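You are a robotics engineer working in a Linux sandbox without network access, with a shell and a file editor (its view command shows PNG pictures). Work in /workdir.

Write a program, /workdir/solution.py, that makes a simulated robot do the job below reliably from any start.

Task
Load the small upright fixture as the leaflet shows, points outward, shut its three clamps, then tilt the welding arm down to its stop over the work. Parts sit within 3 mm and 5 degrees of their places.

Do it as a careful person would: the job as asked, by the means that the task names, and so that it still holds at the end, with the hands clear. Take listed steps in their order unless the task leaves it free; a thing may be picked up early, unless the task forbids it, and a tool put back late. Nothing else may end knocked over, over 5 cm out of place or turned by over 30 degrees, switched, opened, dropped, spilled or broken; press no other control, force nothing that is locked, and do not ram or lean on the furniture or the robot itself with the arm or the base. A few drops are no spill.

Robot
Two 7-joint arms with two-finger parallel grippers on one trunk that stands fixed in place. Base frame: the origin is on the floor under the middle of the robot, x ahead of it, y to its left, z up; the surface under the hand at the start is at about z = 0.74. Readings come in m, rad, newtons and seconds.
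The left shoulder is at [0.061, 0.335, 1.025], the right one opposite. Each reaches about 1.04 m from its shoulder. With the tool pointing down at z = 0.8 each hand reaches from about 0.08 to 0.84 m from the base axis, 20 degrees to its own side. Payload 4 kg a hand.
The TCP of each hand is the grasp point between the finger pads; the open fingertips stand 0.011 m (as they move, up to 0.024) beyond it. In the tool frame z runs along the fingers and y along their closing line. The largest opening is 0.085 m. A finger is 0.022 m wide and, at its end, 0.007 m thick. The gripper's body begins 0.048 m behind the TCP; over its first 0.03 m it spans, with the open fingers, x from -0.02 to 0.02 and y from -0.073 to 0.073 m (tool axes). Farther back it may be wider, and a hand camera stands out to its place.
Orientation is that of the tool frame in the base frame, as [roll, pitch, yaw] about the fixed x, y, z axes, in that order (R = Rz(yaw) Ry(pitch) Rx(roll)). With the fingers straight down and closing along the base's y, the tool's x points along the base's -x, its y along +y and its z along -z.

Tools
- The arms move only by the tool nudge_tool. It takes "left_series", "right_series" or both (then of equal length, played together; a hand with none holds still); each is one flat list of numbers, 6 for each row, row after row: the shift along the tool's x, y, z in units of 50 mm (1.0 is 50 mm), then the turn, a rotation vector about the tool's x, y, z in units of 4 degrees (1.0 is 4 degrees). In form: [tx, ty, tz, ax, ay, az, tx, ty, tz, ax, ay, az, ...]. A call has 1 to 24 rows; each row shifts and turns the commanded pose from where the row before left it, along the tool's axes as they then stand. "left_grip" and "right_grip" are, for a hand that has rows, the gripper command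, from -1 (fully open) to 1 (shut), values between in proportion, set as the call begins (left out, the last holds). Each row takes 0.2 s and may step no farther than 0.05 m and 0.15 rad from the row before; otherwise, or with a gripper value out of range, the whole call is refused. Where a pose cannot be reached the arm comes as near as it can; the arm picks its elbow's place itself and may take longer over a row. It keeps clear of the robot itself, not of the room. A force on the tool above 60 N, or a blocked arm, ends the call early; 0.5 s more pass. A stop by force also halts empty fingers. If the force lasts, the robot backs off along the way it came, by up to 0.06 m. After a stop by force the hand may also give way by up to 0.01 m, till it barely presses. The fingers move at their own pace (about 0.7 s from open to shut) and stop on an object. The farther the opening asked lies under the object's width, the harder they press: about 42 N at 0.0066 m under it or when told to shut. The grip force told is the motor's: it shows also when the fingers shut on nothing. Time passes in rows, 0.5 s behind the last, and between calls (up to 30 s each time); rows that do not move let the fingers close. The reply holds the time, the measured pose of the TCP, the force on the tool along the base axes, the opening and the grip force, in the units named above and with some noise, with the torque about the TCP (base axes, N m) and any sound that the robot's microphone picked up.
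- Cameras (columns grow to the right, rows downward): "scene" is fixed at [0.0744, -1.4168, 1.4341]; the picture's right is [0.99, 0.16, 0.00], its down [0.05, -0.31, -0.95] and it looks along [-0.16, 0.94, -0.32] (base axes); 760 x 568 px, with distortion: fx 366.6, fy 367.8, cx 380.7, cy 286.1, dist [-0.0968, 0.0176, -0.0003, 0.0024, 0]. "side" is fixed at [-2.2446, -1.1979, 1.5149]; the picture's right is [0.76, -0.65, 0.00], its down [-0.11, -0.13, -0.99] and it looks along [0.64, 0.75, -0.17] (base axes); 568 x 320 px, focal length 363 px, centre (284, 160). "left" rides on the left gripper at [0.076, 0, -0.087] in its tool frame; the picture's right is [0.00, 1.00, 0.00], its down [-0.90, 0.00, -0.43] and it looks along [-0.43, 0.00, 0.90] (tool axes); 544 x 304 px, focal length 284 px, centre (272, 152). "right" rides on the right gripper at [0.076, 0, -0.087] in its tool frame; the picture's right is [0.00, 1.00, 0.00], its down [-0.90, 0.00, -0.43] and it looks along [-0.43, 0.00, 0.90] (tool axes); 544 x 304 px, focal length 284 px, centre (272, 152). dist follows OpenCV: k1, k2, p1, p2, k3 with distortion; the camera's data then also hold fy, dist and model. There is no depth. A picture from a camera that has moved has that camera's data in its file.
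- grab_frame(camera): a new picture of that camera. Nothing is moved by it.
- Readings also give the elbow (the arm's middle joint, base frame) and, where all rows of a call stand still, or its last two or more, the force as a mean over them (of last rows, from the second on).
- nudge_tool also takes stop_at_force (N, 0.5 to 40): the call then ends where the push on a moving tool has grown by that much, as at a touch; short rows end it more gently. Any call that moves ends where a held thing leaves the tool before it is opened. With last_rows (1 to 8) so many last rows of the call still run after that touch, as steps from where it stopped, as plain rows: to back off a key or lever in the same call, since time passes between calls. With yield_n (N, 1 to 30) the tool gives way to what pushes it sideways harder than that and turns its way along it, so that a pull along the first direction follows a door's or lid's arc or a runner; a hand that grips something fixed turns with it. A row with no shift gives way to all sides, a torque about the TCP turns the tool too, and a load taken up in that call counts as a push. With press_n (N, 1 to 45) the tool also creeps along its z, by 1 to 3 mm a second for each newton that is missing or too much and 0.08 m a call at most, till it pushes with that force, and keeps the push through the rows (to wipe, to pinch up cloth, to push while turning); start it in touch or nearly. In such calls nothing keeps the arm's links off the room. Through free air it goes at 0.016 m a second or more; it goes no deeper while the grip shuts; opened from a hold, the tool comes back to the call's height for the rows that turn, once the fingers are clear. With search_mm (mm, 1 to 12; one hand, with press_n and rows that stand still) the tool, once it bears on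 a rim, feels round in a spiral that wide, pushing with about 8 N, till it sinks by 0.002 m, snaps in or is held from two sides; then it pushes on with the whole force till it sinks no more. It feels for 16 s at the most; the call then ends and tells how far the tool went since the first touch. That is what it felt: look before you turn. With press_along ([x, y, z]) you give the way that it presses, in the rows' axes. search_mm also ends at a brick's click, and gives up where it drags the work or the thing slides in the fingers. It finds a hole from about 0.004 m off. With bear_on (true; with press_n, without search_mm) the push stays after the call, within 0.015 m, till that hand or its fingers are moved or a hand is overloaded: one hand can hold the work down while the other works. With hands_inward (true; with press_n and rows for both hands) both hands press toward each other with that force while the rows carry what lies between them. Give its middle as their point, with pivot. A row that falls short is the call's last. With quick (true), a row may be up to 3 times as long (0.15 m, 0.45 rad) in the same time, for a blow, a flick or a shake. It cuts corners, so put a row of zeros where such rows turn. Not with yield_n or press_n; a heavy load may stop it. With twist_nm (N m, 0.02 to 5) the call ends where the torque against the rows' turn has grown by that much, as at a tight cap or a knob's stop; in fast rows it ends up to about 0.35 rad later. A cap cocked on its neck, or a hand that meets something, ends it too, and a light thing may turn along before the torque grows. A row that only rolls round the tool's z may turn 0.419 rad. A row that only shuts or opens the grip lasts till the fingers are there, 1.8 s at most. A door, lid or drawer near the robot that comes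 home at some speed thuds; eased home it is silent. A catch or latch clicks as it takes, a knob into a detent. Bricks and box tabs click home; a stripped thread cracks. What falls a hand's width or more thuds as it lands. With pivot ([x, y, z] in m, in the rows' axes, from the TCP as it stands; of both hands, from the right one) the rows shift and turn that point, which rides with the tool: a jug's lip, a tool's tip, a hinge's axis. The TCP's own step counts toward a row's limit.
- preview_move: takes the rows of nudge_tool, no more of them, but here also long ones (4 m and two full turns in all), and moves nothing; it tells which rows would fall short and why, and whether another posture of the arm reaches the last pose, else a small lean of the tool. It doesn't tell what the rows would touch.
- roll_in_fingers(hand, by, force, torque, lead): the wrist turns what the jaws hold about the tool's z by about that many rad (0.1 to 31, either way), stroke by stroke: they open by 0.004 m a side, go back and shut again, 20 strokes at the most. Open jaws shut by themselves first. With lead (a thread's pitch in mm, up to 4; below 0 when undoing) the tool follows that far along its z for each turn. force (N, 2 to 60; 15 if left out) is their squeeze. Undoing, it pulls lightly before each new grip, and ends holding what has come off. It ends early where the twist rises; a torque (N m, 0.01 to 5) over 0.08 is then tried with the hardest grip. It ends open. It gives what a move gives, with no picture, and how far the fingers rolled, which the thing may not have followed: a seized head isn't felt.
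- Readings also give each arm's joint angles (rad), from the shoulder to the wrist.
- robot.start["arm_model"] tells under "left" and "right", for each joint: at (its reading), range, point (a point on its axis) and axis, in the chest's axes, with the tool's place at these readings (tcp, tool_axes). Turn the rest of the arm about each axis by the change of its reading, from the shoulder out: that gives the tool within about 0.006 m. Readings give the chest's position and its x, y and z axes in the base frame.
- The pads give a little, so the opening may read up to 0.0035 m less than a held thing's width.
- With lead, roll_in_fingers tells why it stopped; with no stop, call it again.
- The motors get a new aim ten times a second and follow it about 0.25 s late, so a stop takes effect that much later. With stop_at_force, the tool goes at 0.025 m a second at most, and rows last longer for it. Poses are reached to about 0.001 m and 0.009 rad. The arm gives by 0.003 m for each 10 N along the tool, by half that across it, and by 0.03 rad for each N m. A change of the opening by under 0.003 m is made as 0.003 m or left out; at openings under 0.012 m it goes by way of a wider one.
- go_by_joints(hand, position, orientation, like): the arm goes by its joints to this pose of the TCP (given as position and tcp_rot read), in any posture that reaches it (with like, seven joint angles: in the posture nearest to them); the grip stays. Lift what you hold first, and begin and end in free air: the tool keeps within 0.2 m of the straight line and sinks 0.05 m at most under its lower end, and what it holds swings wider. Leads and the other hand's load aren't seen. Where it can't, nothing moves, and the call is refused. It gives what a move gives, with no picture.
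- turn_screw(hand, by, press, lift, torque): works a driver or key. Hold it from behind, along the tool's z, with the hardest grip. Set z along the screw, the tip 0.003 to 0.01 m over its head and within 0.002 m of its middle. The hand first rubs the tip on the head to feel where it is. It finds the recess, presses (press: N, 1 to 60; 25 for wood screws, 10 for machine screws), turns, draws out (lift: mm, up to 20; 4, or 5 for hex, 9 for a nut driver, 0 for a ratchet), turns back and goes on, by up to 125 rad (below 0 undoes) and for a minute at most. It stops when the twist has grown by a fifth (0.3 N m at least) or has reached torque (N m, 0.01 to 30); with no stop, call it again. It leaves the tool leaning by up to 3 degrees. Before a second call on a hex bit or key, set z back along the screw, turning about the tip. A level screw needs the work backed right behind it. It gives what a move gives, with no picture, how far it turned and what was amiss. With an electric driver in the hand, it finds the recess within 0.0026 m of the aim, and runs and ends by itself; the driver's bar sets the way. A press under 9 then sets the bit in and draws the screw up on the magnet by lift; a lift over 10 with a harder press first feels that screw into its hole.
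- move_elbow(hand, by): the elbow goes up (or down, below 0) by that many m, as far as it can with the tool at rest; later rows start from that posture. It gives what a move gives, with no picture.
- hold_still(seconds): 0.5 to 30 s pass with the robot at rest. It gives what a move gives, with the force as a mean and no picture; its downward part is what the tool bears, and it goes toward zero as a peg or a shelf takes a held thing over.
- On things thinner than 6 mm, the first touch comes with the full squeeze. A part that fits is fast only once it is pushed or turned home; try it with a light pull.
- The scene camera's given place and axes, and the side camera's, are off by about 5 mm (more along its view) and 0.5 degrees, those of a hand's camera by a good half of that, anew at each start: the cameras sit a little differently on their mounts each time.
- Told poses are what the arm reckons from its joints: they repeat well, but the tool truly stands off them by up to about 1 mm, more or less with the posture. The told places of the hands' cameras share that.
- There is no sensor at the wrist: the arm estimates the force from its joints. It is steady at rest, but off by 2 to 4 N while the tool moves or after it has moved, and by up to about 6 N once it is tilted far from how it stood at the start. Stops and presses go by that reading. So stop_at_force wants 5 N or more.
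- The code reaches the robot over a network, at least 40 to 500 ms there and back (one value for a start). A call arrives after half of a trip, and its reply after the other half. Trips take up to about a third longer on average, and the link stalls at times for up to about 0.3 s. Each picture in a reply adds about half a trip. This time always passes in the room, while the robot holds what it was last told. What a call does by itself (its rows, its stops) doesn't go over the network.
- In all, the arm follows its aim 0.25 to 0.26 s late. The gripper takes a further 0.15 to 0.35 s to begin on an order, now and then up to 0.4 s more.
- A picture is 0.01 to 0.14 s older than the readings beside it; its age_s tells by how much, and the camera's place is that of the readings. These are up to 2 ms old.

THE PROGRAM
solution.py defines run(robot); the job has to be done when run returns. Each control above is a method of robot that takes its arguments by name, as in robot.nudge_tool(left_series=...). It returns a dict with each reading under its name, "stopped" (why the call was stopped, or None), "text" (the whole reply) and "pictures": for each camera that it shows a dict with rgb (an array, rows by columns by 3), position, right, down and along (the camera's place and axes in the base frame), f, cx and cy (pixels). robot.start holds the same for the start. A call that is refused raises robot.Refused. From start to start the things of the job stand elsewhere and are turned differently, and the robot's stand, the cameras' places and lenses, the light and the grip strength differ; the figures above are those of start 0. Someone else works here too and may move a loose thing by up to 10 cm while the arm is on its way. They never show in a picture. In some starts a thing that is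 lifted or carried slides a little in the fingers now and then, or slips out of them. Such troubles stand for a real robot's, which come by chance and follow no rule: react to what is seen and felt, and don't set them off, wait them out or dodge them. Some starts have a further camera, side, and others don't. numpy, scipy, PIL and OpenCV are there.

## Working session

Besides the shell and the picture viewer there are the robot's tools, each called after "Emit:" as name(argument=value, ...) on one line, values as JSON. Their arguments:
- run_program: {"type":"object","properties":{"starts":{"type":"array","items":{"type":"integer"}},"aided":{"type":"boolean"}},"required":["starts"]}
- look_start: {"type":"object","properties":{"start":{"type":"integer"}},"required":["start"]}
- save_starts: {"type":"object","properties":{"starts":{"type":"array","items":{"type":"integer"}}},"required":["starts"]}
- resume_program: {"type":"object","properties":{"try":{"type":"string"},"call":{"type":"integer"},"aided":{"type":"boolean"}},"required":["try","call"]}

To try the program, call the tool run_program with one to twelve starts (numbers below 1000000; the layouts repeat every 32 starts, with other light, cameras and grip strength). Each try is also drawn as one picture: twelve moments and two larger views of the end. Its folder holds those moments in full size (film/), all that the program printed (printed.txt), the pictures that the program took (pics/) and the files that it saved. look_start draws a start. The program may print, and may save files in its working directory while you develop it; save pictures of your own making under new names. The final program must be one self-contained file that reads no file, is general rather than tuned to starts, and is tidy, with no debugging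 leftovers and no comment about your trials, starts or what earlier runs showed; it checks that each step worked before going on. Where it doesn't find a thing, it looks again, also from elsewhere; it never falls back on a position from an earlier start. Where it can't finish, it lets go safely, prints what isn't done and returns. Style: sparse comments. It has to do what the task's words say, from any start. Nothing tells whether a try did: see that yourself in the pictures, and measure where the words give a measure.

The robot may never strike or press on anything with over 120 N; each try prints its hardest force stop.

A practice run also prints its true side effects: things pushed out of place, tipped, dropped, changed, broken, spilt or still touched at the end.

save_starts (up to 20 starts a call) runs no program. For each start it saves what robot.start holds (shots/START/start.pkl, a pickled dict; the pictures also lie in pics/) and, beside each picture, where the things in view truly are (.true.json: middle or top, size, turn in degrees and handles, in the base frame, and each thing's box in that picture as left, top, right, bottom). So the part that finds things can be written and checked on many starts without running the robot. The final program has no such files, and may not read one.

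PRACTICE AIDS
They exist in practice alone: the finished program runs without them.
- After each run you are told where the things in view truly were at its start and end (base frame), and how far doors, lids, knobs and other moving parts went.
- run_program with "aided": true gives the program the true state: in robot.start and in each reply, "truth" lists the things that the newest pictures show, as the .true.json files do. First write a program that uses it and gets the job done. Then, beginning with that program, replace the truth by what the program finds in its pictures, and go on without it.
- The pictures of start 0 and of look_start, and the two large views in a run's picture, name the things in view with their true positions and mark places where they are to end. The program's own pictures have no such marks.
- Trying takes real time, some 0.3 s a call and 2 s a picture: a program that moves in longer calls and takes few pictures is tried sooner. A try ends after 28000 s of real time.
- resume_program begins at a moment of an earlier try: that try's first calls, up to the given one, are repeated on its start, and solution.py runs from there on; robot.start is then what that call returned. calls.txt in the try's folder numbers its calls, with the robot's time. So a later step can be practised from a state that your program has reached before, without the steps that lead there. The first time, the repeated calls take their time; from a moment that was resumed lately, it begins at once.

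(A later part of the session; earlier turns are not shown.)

```bash
cd /workdir; ls dev dev/src; wc -l dev/src/*.py; cat dev/src/65_look.py
```

```text
dev:
base0.py
base1.py
build.py
carve.py
fake.py
fakeall.sh
fingfit.py
fit0.py
fix.pkl
fix2.pkl
fixfit.py
hook.py
kin0.py
lay.py
lg.sh
lint.py
loads.py
mont.py
off.py
partfit.py
shots.py
show.py
slips.py
src
src_v1
src_v2
src_v3
sub.py
t1.py
t2.py
t3.py
t4.py
t5.py
t6.py
t7.py
t8.py
tastray.py
tcal.py
tconfirm.py
tend.py
tgraze.py
thold.py
thold2.py
tinsp.py
tloc.py
tpad.py
tpad2.py
tplan.py
tpush.py
treloc.py
tri.py
troute.py
truthutil.py
tslip.py
tsurvey.py
ttube.py
ttube2.py
ttube3.py
tways.py
zoom.py

dev/src:
10_geom.py
20_model.py
25_parts.py
30_arm.py
40_see.py
50_plan.py
60_watch.py
65_look.py
70_handle.py
80_job.py
   178 dev/src/10_geom.py
   105 dev/src/20_model.py
   126 dev/src/25_parts.py
   212 dev/src/30_arm.py
   250 dev/src/40_see.py
   341 dev/src/50_plan.py
   193 dev/src/60_watch.py
   230 dev/src/65_look.py
   442 dev/src/70_handle.py
   221 dev/src/80_job.py
  2298 total
    def look(self, arm, points, distance, heading=0., like=None, then=(), but=None, elevation=68):
        """A picture of some points from about a distance and a heading, or with the hand turned about as in 'like';
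        if possible in a posture that can go on through the poses in 'then'."""
        points = np.atleast_2d(points)
        middle, blockers, obstacles = points.mean(0), self.blockers(but), self.obstacles()
        wanted = [] if like is None else [(like @ arm.mount)[:3, :3]]
        wanted += [(turn(z=heading + a) @ turn(y=e - 65) @ DOWN @ arm.mount)[:3, :3]
                   for a in range(0, 360, 30) for e in (elevation, elevation - 17, elevation + 17)]
        options = []
        for axes, far in itertools.product(wanted, (1, 1.25, 0.85, 1.6, 2)):
            camera = frame(axes, middle) @ turn(x=-7) @ shift(z=-distance * far)
            seen = carry(inv(camera), points)
            framed = (np.abs(seen[:, :2] / seen[:, 2:] - (0, -0.12)) < (0.85, 0.38)).all(1)
            seen = framed & ~hidden(points, camera[:3, 3], blockers)
            cost = apart(frame(axes), frame(wanted[0]))[1] / 90 + 2 * abs(far - 1) + 5 * (1 - seen.mean())
            options.append((cost, camera @ inv(arm.mount)))
        options.sort(key=lambda option: option[0])
        tools = (tool for _, tool in options if gaps((tool @ hand_boxes(round(OPEN)))[None], obstacles, 25)[0] >= 24
                 and self.postures(arm, [tool], planning=True))
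        for tool in itertools.islice(tools, 3):
            try:
                self.travel(arm, [tool], then)
            except Setback:
                self.draw_back()
                continue
            if arm.width < OPEN - 3:
                arm.grip(OPEN)
            return self.snap(arm)
        raise NoWay('no place to look from')

    def look_with_either(self, points, distance, **options):
        """The same with the working hand or, if that cannot get there, with the other."""
        *others, last = sorted(self.arms_in_use, key=lambda arm: arm.parked)
        for arm in others:
            with suppress(NoWay):
                return self.look(arm, points, distance, **options)
        return self.look(last, points, distance, **options)

    def find_fixture(self):
        """Ties both arms and their cameras to the fixture; returns the views that were taken for it."""
        views = [View(arm, self.robot.start['pictures'][arm.name]) for arm in self.arms]
        pose, score = spot_fixture(views, self.clamps)
        for yaw, arm in itertools.product((0, 30, -30), self.arms):
            if score > 0.65:
                break
            arm.move([arm.base @ shift(*arm.told[:2, 3], 1230) @ turn(z=yaw) @ DOWN])
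            views.append(self.snap(arm))
            pose, score = spot_fixture(views, self.clamps)
        if score < 0.45:
            raise Missing('the fixture was not found')
        for arm in self.arms:
            arm.base = arm.mean_base = inv(pose) @ arm.base
        for arm in self.arms[::-1]:
            for k, (x, y, heading) in enumerate(((0, 60, 15), (60, 150, 75), (0, 0, 0), (0, 40, 40))):
                if not arm.calibrated:
                    with suppress(NoWay):
                        views.append(self.look(arm, (x, arm.side * y, 30), 440, -arm.side * heading))
                    if k:
                        self.calibrate(arm, [view for view in views if view.arm is arm])
        self.arms_in_use = [arm for arm in self.arms if arm.calibrated]
        if not self.arms_in_use:
            raise Missing('the fixture could not be made out')
        return [view for view in views if view.arm.calibrated]

    def map_bench(self, views):
        """Marks where the bench is bare, but for the parts, and what else stands on it."""
        odd = []
        for view in views:
            known = self.open_pixels(view) & ~view.cover([carry(b, CORNERS) for p in self.parts for b in p.boxes()], 3)
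            odd.append(np.where(np.abs(view.warm - view.arm.wood - 0.07) > 0.33, 1., -1.) * known)
        self.free = self.hull(views, odd, 0) < -0.5
        for part in self.parts:
            offsets = carry(inv(part.pose), BENCH_GRID.level(part.middle[2])) - part.kind.middle
            self.free |= (np.abs(offsets) < np.ptp(part.kind.points, axis=0) / 2 + 25).all(2)
        self.free &= on_bench(BENCH_GRID.points)
        tops = ((self.hull(views, odd, 18) > 0.4) & on_bench(BENCH_GRID.points)).astype(np.uint8)
        boxes = [BEYOND]
        for outline in cv2.findContours(cv2.morphologyEx(tops, cv2.MORPH_OPEN, np.ones((6, 6))), cv2.RETR_EXTERNAL,
                                        cv2.CHAIN_APPROX_SIMPLE)[0]:
            columns, rows = outline[:, 0].T
            centre, (a, b), yaw = cv2.minAreaRect(BENCH_GRID.points[rows, columns].astype(np.float32))
            boxes.append(shift(*centre) @ turn(z=yaw) @ box(-a / 2 - 2, a / 2 + 2, -b / 2 - 2, b / 2 + 2, 0, 25))
        self.clutter = np.array(boxes)
        log('clutter', [(b[:2, 3].round(), norm(b[:3, :2], axis=0).round()) for b in boxes[1:]])  # DEV

    def missing(self):
        return [kind for kind, count in NEEDED.items() if sum(part.kind is kind for part in self.parts) < count]

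    def adopt(self, parts):
        for part in parts:
            taken = np.concatenate([LEAFLETS, *(other.boxes() for other in self.parts)])
            if part.kind in self.missing() and gaps(part.boxes()[None], taken, 1)[0] > -4:
                self.parts.append(part)
                self.clutter = self.clutter[gaps(self.clutter, part.boxes(), 1) > -4]
                log('part', part.kind.name, pp(part.pose), log_truth(self, part))  # DEV

    def survey(self, views, stops, distance=400, elevation=68, within=np.inf):
        """Looks at some stops (x, y, heading) on the bench, and adds to the views, until all the parts have turned up
        within some distance of a stop."""
        self.tag = 'survey'  # DEV
        for x, y, heading in stops:
            if self.missing():
                with suppress(NoWay):
                    views.append(self.look_with_either((x, y, 0), distance, heading=heading, elevation=elevation))
                    for some in (views, views[-1:])[len(views) < 2:]:
                        found = self.find_lying(some, self.missing())
                        self.adopt(part for part in found if norm(part.middle[:2] - (x, y)) < within)

    def find_parts(self, views):
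        self.adopt(self.find_lying(views, self.missing()))
        self.survey(views, ROUND)
        for some in [views, *([view] for view in views)]:
            self.adopt(self.find_lying(some, self.missing(), 0.85))
        if self.missing():
            raise Missing(f'the {self.missing()[0].name} was not found')

    def find_again(self, lost, seats):
        """Looks for a part, first round where it was last and at some seats that it may have dropped into."""
        x, y, _ = lost.middle
        side = math.copysign(1, -y)
        rounds = (([(x, y, 0), (x, y, 70 * side)], 400, 68), ([(x, y, 30), (x, y, -30)], 320, 48),
                  ([(x + 80, y, 110 * side), (x, y, -70 * side)], 340, 60))
        views = []
        for stops, distance, elevation in rounds:
            self.survey(views, stops, distance, elevation, 220)
            for part in self.find_astray(views[-3:], lost, seats) if views and self.missing() else ():
                self.adopt([part])
                try:
                    self.examine(part)
                except Setback:
                    self.parts = [other for other in self.parts if other is not part]
        self.find_parts(views)

    def locate(self, part, views, reach, tilt=0.3, shade=0.3, glimpse=False, least=0.5):
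        """Finds a part anew within reach of where it is thought to be; unless it is a glimpse, whichever way round.
        Tells how well the views bear it out."""
        kind, middle = part.kind, part.middle
        lying = not glimpse and not part.slot and middle[2] < 20
        metal = [self.metal(view) for view in views] if lying else None

        def silhouette(fit):
            return max(0, self.outline_match(kind, fit.pose, views, metal) - 0.85) if lying else 0

        def merit(fit):
            loyalty = (2 + 8 * part.examined) * (apart(fit.pose, part.pose)[1] < 30)
            distance = norm(carry(fit.pose, kind.middle) - middle)
            return fit.evidence + 250 * silhouette(fit) + loyalty - 3 * distance / reach

        ways = [part.pose] if glimpse else ways_of(kind, part.pose)
        poses = np.concatenate([nearby(Part(kind, way), reach) for way in ways])
        borne, whole = sum(view.within(self.open_pixels(view, part)).scan(kind.edges, inv(view.pose) @ poses)
                           for view in views)
        spread = (reach / 4, reach / 4, tilt, tilt, tilt, reach / 4)
        fits = [self.fit_part(part, pose, views, spread, (4, 2.5, 1.5), shade)
                for pose in [part.pose, *leaders(poses, borne - whole / 2, kind.points, 10)]]
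        fit = max(fits, key=merit)
        log('locate', kind.name, change(part.pose, fit.pose), round(fit.support, 2), round(fit.weight), [round(f.evidence) for f in fits], round(silhouette(fit), 2), end=' ')  # DEV
        part.pose = fit.pose
        log(pp(part.pose), log_truth(self, part))  # DEV
        sureness = fit.support + silhouette(fit)
        if fit.evidence < -3 if glimpse else sureness < least:
            raise Lost(part)
        return sureness

    def inspect(self, arm, part, like, then):
        """Takes a good look at a loose part before the hand closes in on it."""
        self.tag = 'inspect ' + part.kind.name  # DEV
        view = self.look(arm, part.outline(), part.viewing_distance(), like=like, then=then, but=part)
        before = part.pose
        doubtful = self.locate(part, [view], 12, least=0.42) < 0.6
        if (doubtful or apart(before, part.pose)[1] > 30) and not part.examined:
            self.examine(part, view)

    def examine(self, part, *views):
        """Takes a close look at a part from two sides, without assuming that it lies level."""
        self.tag = 'examine ' + part.kind.name  # DEV
        look = partial(self.look_with_either, part.outline(), part.viewing_distance(), but=part, elevation=45)
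        self.locate(part, [*views, look(heading=25), look(heading=-25)], 8, tilt=2, shade=0.7)
        part.examined = True

    def check_hold(self, arm):
        """Measures how the load sits in the fingers."""
        arm.mind_load()
        self.tag = 'hold ' + arm.load.kind.name  # DEV
        before = arm.hold  # DEV
        arm.hold, arm.down = self.fit_hold(arm, self.snap(arm)), -arm.tool[2, :3]
        arm.load.pose = arm.tool @ arm.hold
        log('hold', (carry(arm.hold @ inv(before), PADS) - PADS), change(before, arm.hold)[3:], log_truth(self, arm.load))  # DEV
        arm.mind_load()

    @staticmethod
    def fit_hold(arm, view):
        """A load can slide downward between the pads and turn about their closing line."""
        kind, to_camera = arm.load.kind, inv(arm.mount @ arm.lens)

        def fitted(hold):
            sighting = Sighting(view, kind.edges, lambda x: to_camera @ about(PADS, twist(x)) @ hold, kind.shades, 0.7)
            x = align([sighting], (1.5, 0.3, 1.5, 0.3, 1.5, 0.3), (4, 3, 2, 1.5))
            return Match(about(PADS, twist(x)) @ hold, [sighting])

        def merit(fit):
            slide = carry(fit.pose @ inv(arm.hold), PADS) - PADS
            sunk, pivot = max(0, *downs @ slide), apart(arm.hold, fit.pose)[1]
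            return fit.evidence - sunk / 5 - (slide @ slide - sunk ** 2) / 3 - pivot / 3 + 2 * (fit is fits[0])

        downs = unit(np.array([arm.down, -arm.tool[2, :3], arm.down - arm.tool[2, :3]]) * (1, 0, 1))
        slides = np.array([down * slide + np.cross(down, (0, side, 0))
                           for down in downs for slide in np.arange(-3, 31, 1.5) for side in (-3.6, -1.8, 0, 1.8, 3.6)])
        pivots = np.arange(-24, 25, 2)
        turned = [about(PADS, turn(y=a)) @ arm.hold for a in pivots]
        holds = (np.array([shift(*slide) for slide in slides])[:, None] @ turned).reshape(-1, 4, 4)
        odds = np.add.outer(norm(slides, axis=1), 2 * np.abs(pivots)).ravel() / 200
        borne, whole = view.scan(kind.edges, to_camera @ holds)
        fits = [fitted(hold) for hold in [arm.hold, *leaders(holds, borne / (whole + 2) - odds, kind.points, 10, 3)]]
        log('   fits', [(round(merit(f)), round(f.support, 1)) for f in fits])  # DEV
        return max(fits, key=merit).pose

    def lever_angle(self, arm, lever):
        """Looks where a lever's coloured grip stands."""
        self.tag = 'after ' + lever.name  # DEV
        angles = np.arange(-15, lever.travel + 16)
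        points = np.array([carry(lever.pose(a), [(lever.radius + r, 0, 0) for r in range(-9, 10, 3)]) for a in angles])
        view = self.look(arm, points[15:-15:8, 3], 170 + lever.radius, like=arm.tool, but=lever)
        pixels = view.project(carry(inv(view.pose), points)).astype(np.float32)
        shown = cv2.remap(view.colour(lever.colour).astype(np.float32), pixels, None, cv2.INTER_LINEAR).mean(1)
        shown *= np.abs(angles - angles[shown.argmax()]) < 700 / lever.radius
        log('lever', lever.name, round(shown.max(), 2), np.average(angles, weights=shown + 1e-9).round(1), lever_now(self))  # DEV
        if shown.max() < 0.3:
            raise Setback(f'the {lever.name} is not to be seen')
        return float(np.average(angles, weights=shown).clip(0, lever.travel))
```

```bash
cd /workdir; cat dev/src/25_parts.py; cat dev/src/60_watch.py
```

```text
# ---------------------------------------------------------------- the parts

class Kind:
    """A part's shape, its symmetries, the ways it can rest on the bench and the ways to take hold of it.
    ways_round are turns of it that look much alike."""

    def __init__(self, name, width, solids, boxes, symmetries, rests, grasps, edges=None, ways_round=(np.eye(4),)):
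        self.name, self.width, self.solids = name, width, [np.array(s, float) for s in solids]
        self.edges = np.concatenate([edges_of(s) for s in solids]) if edges is None else edges
        self.points = np.concatenate(self.solids)
        self.middle = (self.points.min(0) + self.points.max(0)) / 2
        self.boxes, self.symmetries, self.rests, self.ways_round = np.array(boxes), symmetries, rests, ways_round
        self.shades = self.boxes[:len(solids) * (len(solids) > 1)]
        self.grasps = [(cost, pose @ shift(z=-tip(width))) for cost, pose in grasps]

    def every_grasp(self, more=()):
        """The costs and the poses of its grasps, and some more, under each of its symmetries."""
        costs, poses = zip(*[(cost, s @ pose) for s in self.symmetries for cost, pose in (*more, *self.grasps)])
        return np.array(costs), np.array(poses)


class Part:
    def __init__(self, kind, pose):
        self.kind, self.pose, self.slot, self.examined = kind, pose, None, False

    @property
    def middle(self):
        return carry(self.pose, self.kind.middle)

    def boxes(self):
        return self.pose @ self.kind.boxes

    def outline(self):
        """Points that a good picture of it takes in."""
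        return carry(self.pose, np.unique(self.kind.points.round(-1), axis=0) * 0.9 + 0.1 * self.kind.middle)

    def viewing_distance(self):
        return 170 + 0.6 * np.ptp(self.outline(), axis=0).max()


def ways_of(kind, pose):
    """The poses that look much like this one, but for those that stand on the point."""
    return [pose @ way for way in kind.ways_round if (pose @ way)[2, 2] > -0.5]


def nearby(part, reach):
    """The poses of a part that is pushed up to so far and turned a little."""
    offsets = np.arange(-reach, reach + 1, 2)
    places = part.middle * (1, 1, 0) + [(x, y, 0) for x in offsets for y in offsets]
    return strewn(shift(*-part.middle[:2]) @ part.pose, places, offsets[np.abs(offsets) < 9])


def strewn(pose, places, yaws):
    poses = np.tile([turn(z=yaw) @ pose for yaw in yaws], (len(places), 1, 1, 1))
    poses[..., :3, 3] += places[:, None]
    return poses.reshape(-1, 4, 4)


def square(half, z):
    return [(a * half, b * half, z) for a in (-1, 1) for b in (-1, 1)]


def tube(half, bore, low, high, slope, placed=np.eye(4)):
    """The corners and the edges of a square tube with rounded corners whose upper end is cut at a slope."""
    def at(x, y, upper):
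        return carry(placed, (x, y, high + slope * y if upper else low))

    sides = [turn(z=a)[:2, :2] for a in (0, 90, 180, 270, 0)]
    solid = [at(*side @ (half, y * half), upper) for side in sides[:4] for y in (-0.81, 0.81) for upper in (0, 1)]
    edges = [edges_of(solid)]
    edges[0][:, 4, 2] = np.where(norm(edges[0][:, 0] - edges[0][:, 1], axis=1) > 50, 1.2, 0.25)
    for side, y in itertools.product(sides[:4], (-0.85, 0.85)):
        border = [at(*side @ (half - 0.2, y * half), upper) for upper in (0, 1)]
        edges.append(line_edges(border, placed[:3, :2] @ side[:, 0], 1.2))
    for upper, normal in enumerate(((0, 0, -1), (0, -slope, 1))):
        edges.append(line_edges([at(*side @ (bore, bore), upper) for side in sides], placed[:3, :3] @ normal, 0.25))
    return solid, np.concatenate(edges)


def corner_rise(lean):
    """How far the middle of a leaning fingertip stands above its lowest corner."""
    return 11 * abs(np.sin(np.radians(lean)))


def foot_kind():
    grasps = [(max(-lean, 2.5 * lean) / 100 + 2 * (lean < -50),
               shift(lean / 8, 0, 6.8 + corner_rise(lean)) @ turn(y=-lean) @ DOWN)
              for lean in (-64, -56, -50, -45, -40, -32, -22, -11, 0, 11, 22)]
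    return Kind('foot', 18.4, [square(25, 0) + square(25, 5), square(9.2, 5) + square(9.2, 18.7) + square(7, 22)],
                [box(-25, 25, -25, 25, 0, 5), box(-9.2, 9.2, -9.2, 9.2, 5, 22)],
                [turn(z=a) for a in (0, 90, 180, 270)], [np.eye(4)], grasps)


def upright_kind():
    solid, edges = tube(12.5, 9.3, 0, 171.3, 1)
    grasps = [(abs(lean) / 60, turn(z=a) @ shift(lean / 8 - 6, 0, 138) @ turn(y=-lean) @ DOWN)
              for a in (0, 180) for lean in (0, 12, 24)]
    for a, lean, z, flip in itertools.product((0, 90, 180, 270), (50, 62, 75, 90, 108, 126),
                                              (55, 80, 105, 130, 146), (0, 180)):
        grasps.append((abs(z - 105) / 60 + abs(lean - 62) / 80 + flip / 600, turn(z=a)
                       @ shift(10 - corner_rise(90 - lean), 0, z) @ turn(y=-lean) @ DOWN @ turn(z=flip)))
    ways_round = [about((0, 0, 86), turn(x=b)) @ turn(z=a) for a in (0, 180, 90, 270) for b in (0, 180)]
    lying = [shift(-86, 0, 12.5) @ turn(y=90) @ way for way in ways_round]
    boxes = [box(-12.5, 12.5, y, 12.5, low, high) for y, low, high in ((-12.5, 0, 160), (-5, 160, 173), (4, 173, 185))]
    return Kind('upright', 25, [solid], boxes, [np.eye(4)], lying, grasps, edges, ways_round)


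def cross_kind():
    solid, edges = tube(10, 7.7, -62, 62, 0, turn(x=90))
    grasps = [(abs(y) / 100 + abs(lean) / 60 + (z > -5) * 0.2,
               shift(0, y, z + corner_rise(lean)) @ turn(x=lean) @ turn(z=90) @ DOWN)
              for y in (-50, -40, -32, -24, 0, 24, 36, 50) for lean in (-30, -22, -15, -8, 0, 8, 15, 22, 30)
              for z in (-7.5, -2)]
    return Kind('cross tube', 20, [solid], [box(-10, 10, -62, 62, -10, 10)],
                [turn(y=a) @ turn(z=b) for a in (0, 90, 180, 270) for b in (0, 180)],
                [shift(z=10) @ turn(z=90)], grasps, edges)


FOOT, UPRIGHT, CROSS = foot_kind(), upright_kind(), cross_kind()
NEEDED = {FOOT: 2, UPRIGHT: 2, CROSS: 1}


def dangles(kind, hold):
    """Whether it is an upright held by its top. That topples if it drops clear of the fingers."""
    return kind is UPRIGHT and hold[2, 2] < -0.8

# ---------------------------------------------------------------- finding things

BENCH_GRID = Grid(-260, 460, -380, 500, 2)
ROUND = [(-90, -90, 0), (-90, 110, 0), (110, -150, 90), (110, 260, -70), (150, -60, 150), (260, 280, 0),
         (150, 120, -140), (-90, 0, 80), (-90, 0, -80), (280, -150, 60), (-60, 300, 0), (-60, -220, 0)]


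class Watch(Cell):
    """Keeps the model of the cell in step with what the hand cameras show."""

    def __init__(self, robot):
        super().__init__(robot)
        self.free, self.arms_in_use = None, []

    def snap(self, arm):
        arm.rest()
        view = View(arm, arm.call('grab_frame', camera=arm.name)['pictures'][arm.name])
        keep_shot(self, view)  # DEV
        if arm.calibrated:
            self.register(view)
        return view

    def blockers(self, but=None):
        loads = [arm.load.boxes() for arm in self.arms if arm.load not in (None, but)]
        return np.concatenate([self.things([but]), LEAFLETS, *loads])

    def calibrate(self, arm, views):
        """Fits the fixture's place and the camera's seat on the gripper to views of the fixture and the fingers."""
        def fixture(x, k):
            return inv(twist(x) @ arm.mean_base @ views[k].told @ twist(x[12 + 6 * k:]) @ twist(x[6:]))

        fingers = [Sighting(view.within(np.ones_like(view.usable)), PAD_EDGES, lambda x: inv(arm.mount @ twist(x[6:])))
                   for view in views]
        sightings = fingers + [Sighting(view, FIXTURE_EDGES, lambda x, k=k: fixture(x, k), self.blockers())
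                               for k, view in enumerate(views)]
        spread = np.r_[15, 15, 1.5, 0.08, 0.08, 3, 3, 3, 5, 0.4, 0.4, 0.4,
                       (0.3, 0.3, 0.3, 0.05, 0.05, 0.05) * len(views)]
        seats = []
        for seat in itertools.product((0, -4, 4), (0, -4, 4), (0, -6, 6, -12, 12)):
            x = align(fingers[:1], spread[:12], (6, 4, 2.5, 1.5), np.r_[np.zeros(6), seat, 0, 0, 0])
            seats.append((fingers[0].support, np.pad(x, (0, 6 * len(views)))))
        quality, x = 0, max(seats, key=lambda item: item[0])[1]
        for attempt in range(10):
            guess = x + bool(attempt) * self.random.normal(0, np.minimum(spread, 5)) * (np.arange(len(x)) < 6)
            guess = align(sightings, spread, (12, 9, 7, 6, 5, 4, 3, 2, 1.5, 1.5), guess)
            if support(sightings) > quality:
                quality, x = support(sightings), guess
            if quality > 0.82 or quality > 0.72 and attempt > 2:
                break
        log('calibrate', arm.name, attempt, round(quality, 2), x[:6], x[6:12], [(s.count, round(s.support, 2)) for s in sightings])  # DEV
        if quality > 0.6:
            arm.base = arm.mean_base = twist(x) @ arm.mean_base
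            arm.lens, arm.calibrated = twist(x[6:]), True
            for k, view in enumerate(views):
                view.nudge = x[12 + 6 * k:][:6]
            arm.wood = np.median([self.wood_colour(view) for view in views])
            if not self.other(arm).calibrated:
                self.other(arm).base = self.other(arm).mean_base = arm.base

    def register(self, view):
        """Takes up the arm's small error in its present posture from the fixture's edges."""
        arm = view.arm
        sighting = Sighting(view, FIXTURE_EDGES, lambda x: inv(arm.mean_base @ view.told @ twist(x) @ arm.lens),
                            self.blockers())
        x = align([sighting], (0.8, 0.8, 0.8, 0.12, 0.12, 0.12), (3, 2, 1.5))
        log('register', x, sighting.count, round(sighting.support, 2))  # DEV
        if sighting.count > 40 and sighting.support > 0.35:
            view.nudge = x
        arm.base = arm.mean_base @ view.told @ twist(view.nudge) @ inv(view.told)

    def open_pixels(self, view, but=None):
        """The pixels in which neither the hand nor the fixture or a part in it stands."""
        fixed = [t.boxes() for t in (*self.clamps, self.welder, *self.parts)
                 if t is not but and getattr(t, 'slot', True)]
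        return view.usable & ~view.cover([carry(b, CORNERS) for b in np.concatenate([FIXTURE, *fixed])], 2)

    def wood_colour(self, view):
        middle = (np.abs(view.ground()[..., :2] - (20, 20)) < (180, 300)).all(2)
        return np.percentile(view.warm[middle & self.open_pixels(view)], 60)

    def metal(self, view):
        """1 where a picture shows bare metal, -1 where it shows the bench, 0 where it cannot tell."""
        telling = self.open_pixels(view) & (brink(view.ground()) > 0)
        return ((view.arm.wood - 0.25 - view.warm) / 0.1).clip(-1, 1) * telling

    @staticmethod
    def outline_match(kind, pose, views, metal):
        """How well a lying part's top shows as metal with bench around it, 1 at best; its sides mirror the bench."""
        solids = [carry(pose, solid) for solid in kind.solids]
        top = solids[0][solids[0][:, 2] > solids[0][:, 2].max() - 1]
        inside = np.concatenate([e[view.cover([top])] for view, e in zip(views, metal)])
        around = np.concatenate([e[view.cover(solids, 4) & ~view.cover(solids, 1)] for view, e in zip(views, metal)])
        return (inside.sum() / max(np.count_nonzero(inside), 30) - around.sum() / max(np.count_nonzero(around), 30)) / 2

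    def fit_part(self, part, pose, views, spread, reaches, shade=0.3):
        """Refines a part's pose; spread is along and about the world's axes at the part's middle."""
        middle = carry(pose, part.kind.middle)

        def moved(x):
            return about(middle, twist(x)) @ pose

        def place(view, x):
            return inv(view.pose) @ moved(x)

        blockers = np.concatenate([inv(pose) @ self.blockers(part), part.kind.shades])
        sightings = [Sighting(view, part.kind.edges, partial(place, view), blockers, shade) for view in views]
        x = align(sightings, spread, reaches)
        return Match(moved(x), sightings)

    @staticmethod
    def hull(views, metal, height):
        """A map of the bench at some height: 1 where the views show metal, -1 where they show the bench."""
        layers = np.array([view.flatten(e, BENCH_GRID, height) for view, e in zip(views, metal)])
        return (layers.sum(0) / np.maximum((np.abs(layers) > 0.05).sum(0), 1)).astype(np.float32)

    @staticmethod
    def footprints(hull, length, width, count=6):
        """The best places for a rectangle of metal with bench around it."""
        cell, size = BENCH_GRID.cell, 580
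        found = []
        for yaw in range(0, 90 if length == width else 180, 4):
            warp = cv2.getRotationMatrix2D((hull.shape[1] / 2, hull.shape[0] / 2), -yaw, 1)
            warp[:, 2] += size / 2 - np.array(hull.shape[::-1]) / 2
            turned = cv2.warpAffine(hull, warp, (size, size))

            def total(image, margin):
                window = ((width + margin) // cell | 1, (length + margin) // cell | 1)
                return cv2.boxFilter(image, -1, window, normalize=False)

            known = (np.abs(turned) > 0.05).astype(np.float32)
            area = length * width / cell ** 2
            inside = total(turned, -3) / np.maximum(total(known, -3), 0.5 * area)
            ring = np.maximum(total(known, 14) - total(known, 2), (length + width) * 1.5)
            around = (total(turned, 14) - total(turned, 2)) / ring
            score = (inside - around) / 2
            for i, j in np.argwhere((score > 0.62) & (score == cv2.dilate(score, np.ones((9, 9))))):
                column, row = cv2.invertAffineTransform(warp) @ (j, i, 1)
                found.append((score[i, j], BENCH_GRID.origin + cell * np.array([row, column]), yaw))
        best = []
        for score, place, yaw in sorted(found, key=lambda item: -item[0]):
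            if len(best) < count and on_bench(place) and all(norm(place - pose[:2, 3]) > 30 for pose in best):
                best.append(shift(*place) @ turn(z=yaw))
        return best

    def find_lying(self, views, kinds, least=1.1):
        """Parts of these kinds that the views show lying on the bench with some least sureness, the surest first."""
        metal, found = [self.metal(view) for view in views], []
        for kind in kinds:
            probe = Part(kind, np.eye(4))
            length, width, height = np.ptp(carry(kind.rests[0], kind.solids[0]), axis=0).round().astype(int)
            for place in self.footprints(self.hull(views, metal, height), length - 12 * (kind is UPRIGHT), width):
                poses = [place @ rest for rest in kind.rests]
                fits = [self.fit_part(probe, pose, views, (8, 8, 0.3, 0.2, 0.2, 5), (6, 4, 2.5, 1.5)) for pose in poses]
                rated = [(self.outline_match(kind, fit.pose, views, metal) + 0.3 * fit.support, fit) for fit in fits]
                sureness, fit = max(rated, key=lambda item: item[0])
                log('   cand', kind.name, pp(fit.pose), [(round(r[0] - 0.3 * r[1].support, 2), round(r[1].support, 2)) for r in rated], round(fit.weight))  # DEV
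                if sureness > least and fit.support > 0.35 and fit.weight > 9:
                    found.append((sureness, Part(kind, fit.pose)))
        return [part for _, part in sorted(found, key=lambda item: -item[0])]

    def unexplained(self, view):
        """The pixels that neither the hand nor an edge of anything known takes up."""
        to_camera, known = inv(view.pose), self.blockers()
        marks = np.zeros(view.size[::-1], np.uint8)
        for edges, pose in [(FIXTURE_EDGES, np.eye(4)), *((part.kind.edges, part.pose) for part in self.parts)]:
            points, ways, _ = view.edge_samples(edges, to_camera @ pose, inv(pose) @ known)
            ends = [view.project(carry(to_camera @ pose, points + k * ways)).round().astype(int) for k in (-5, 5)]
            for a, b in zip(*ends):
                cv2.line(marks, a, b, 1, 4)
        busy = [FITTINGS, *(thing.boxes() for thing in (*self.clamps, self.welder))]
        return (marks == 0) & view.usable & ~view.cover([carry(b, CORNERS) for b in np.concatenate(busy)], 1)

    def find_astray(self, views, lost, seats):
        """A lost part where colour does not tell: near some seats, standing on the bench or lying on the base plate."""
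        kind, probe = lost.kind, Part(lost.kind, lost.pose)
        places = Grid(-130, 130, -130, 130, 4).level(0).reshape(-1, 3) + lost.middle * (1, 1, 0)
        overhang = np.ptp(kind.points, axis=0).max() / 2
        on_plate = places[(np.abs(places - (8, 0, 0)) < np.add((48, 170, 1), overhang)).all(1)]
        groups = [nearby(Part(kind, seat), 12) for seat in seats]
        groups.append(strewn(shift(z=5) @ kind.rests[0], on_plate, range(0, 90 if kind is FOOT else 180, 5)))
        groups += [strewn(np.eye(4), places, range(0, 360, 18))] * (kind is UPRIGHT)
        views, fits = [view.within(self.unexplained(view)) for view in views], []
        for poses in groups:
            poses = poses[gaps(poses[:, None] @ kind.boxes, FIXTURE, 0) > -3.5] if len(poses) else poses
            if not len(poses):
                continue
            borne, whole = sum(view.scan(kind.edges, inv(view.pose) @ poses) for view in views)
            for pose in leaders(poses, borne - whole / 2, kind.points, 3, 10):
                fits += [self.fit_part(probe, way, views, (4, 4, 2, 3, 3, 4), (4, 2.5, 1.5), 0.7)
                         for way in ways_of(kind, pose)]
        best = heapq.nlargest(1, fits, key=lambda fit: fit.evidence)
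        log('   astray', [(pp(fit.pose), round(fit.support, 2)) for fit in best], sorted(round(f.evidence) for f in fits)[::-1][:12])  # DEV
        return [Part(kind, fit.pose) for fit in best if fit.evidence > 3]
```

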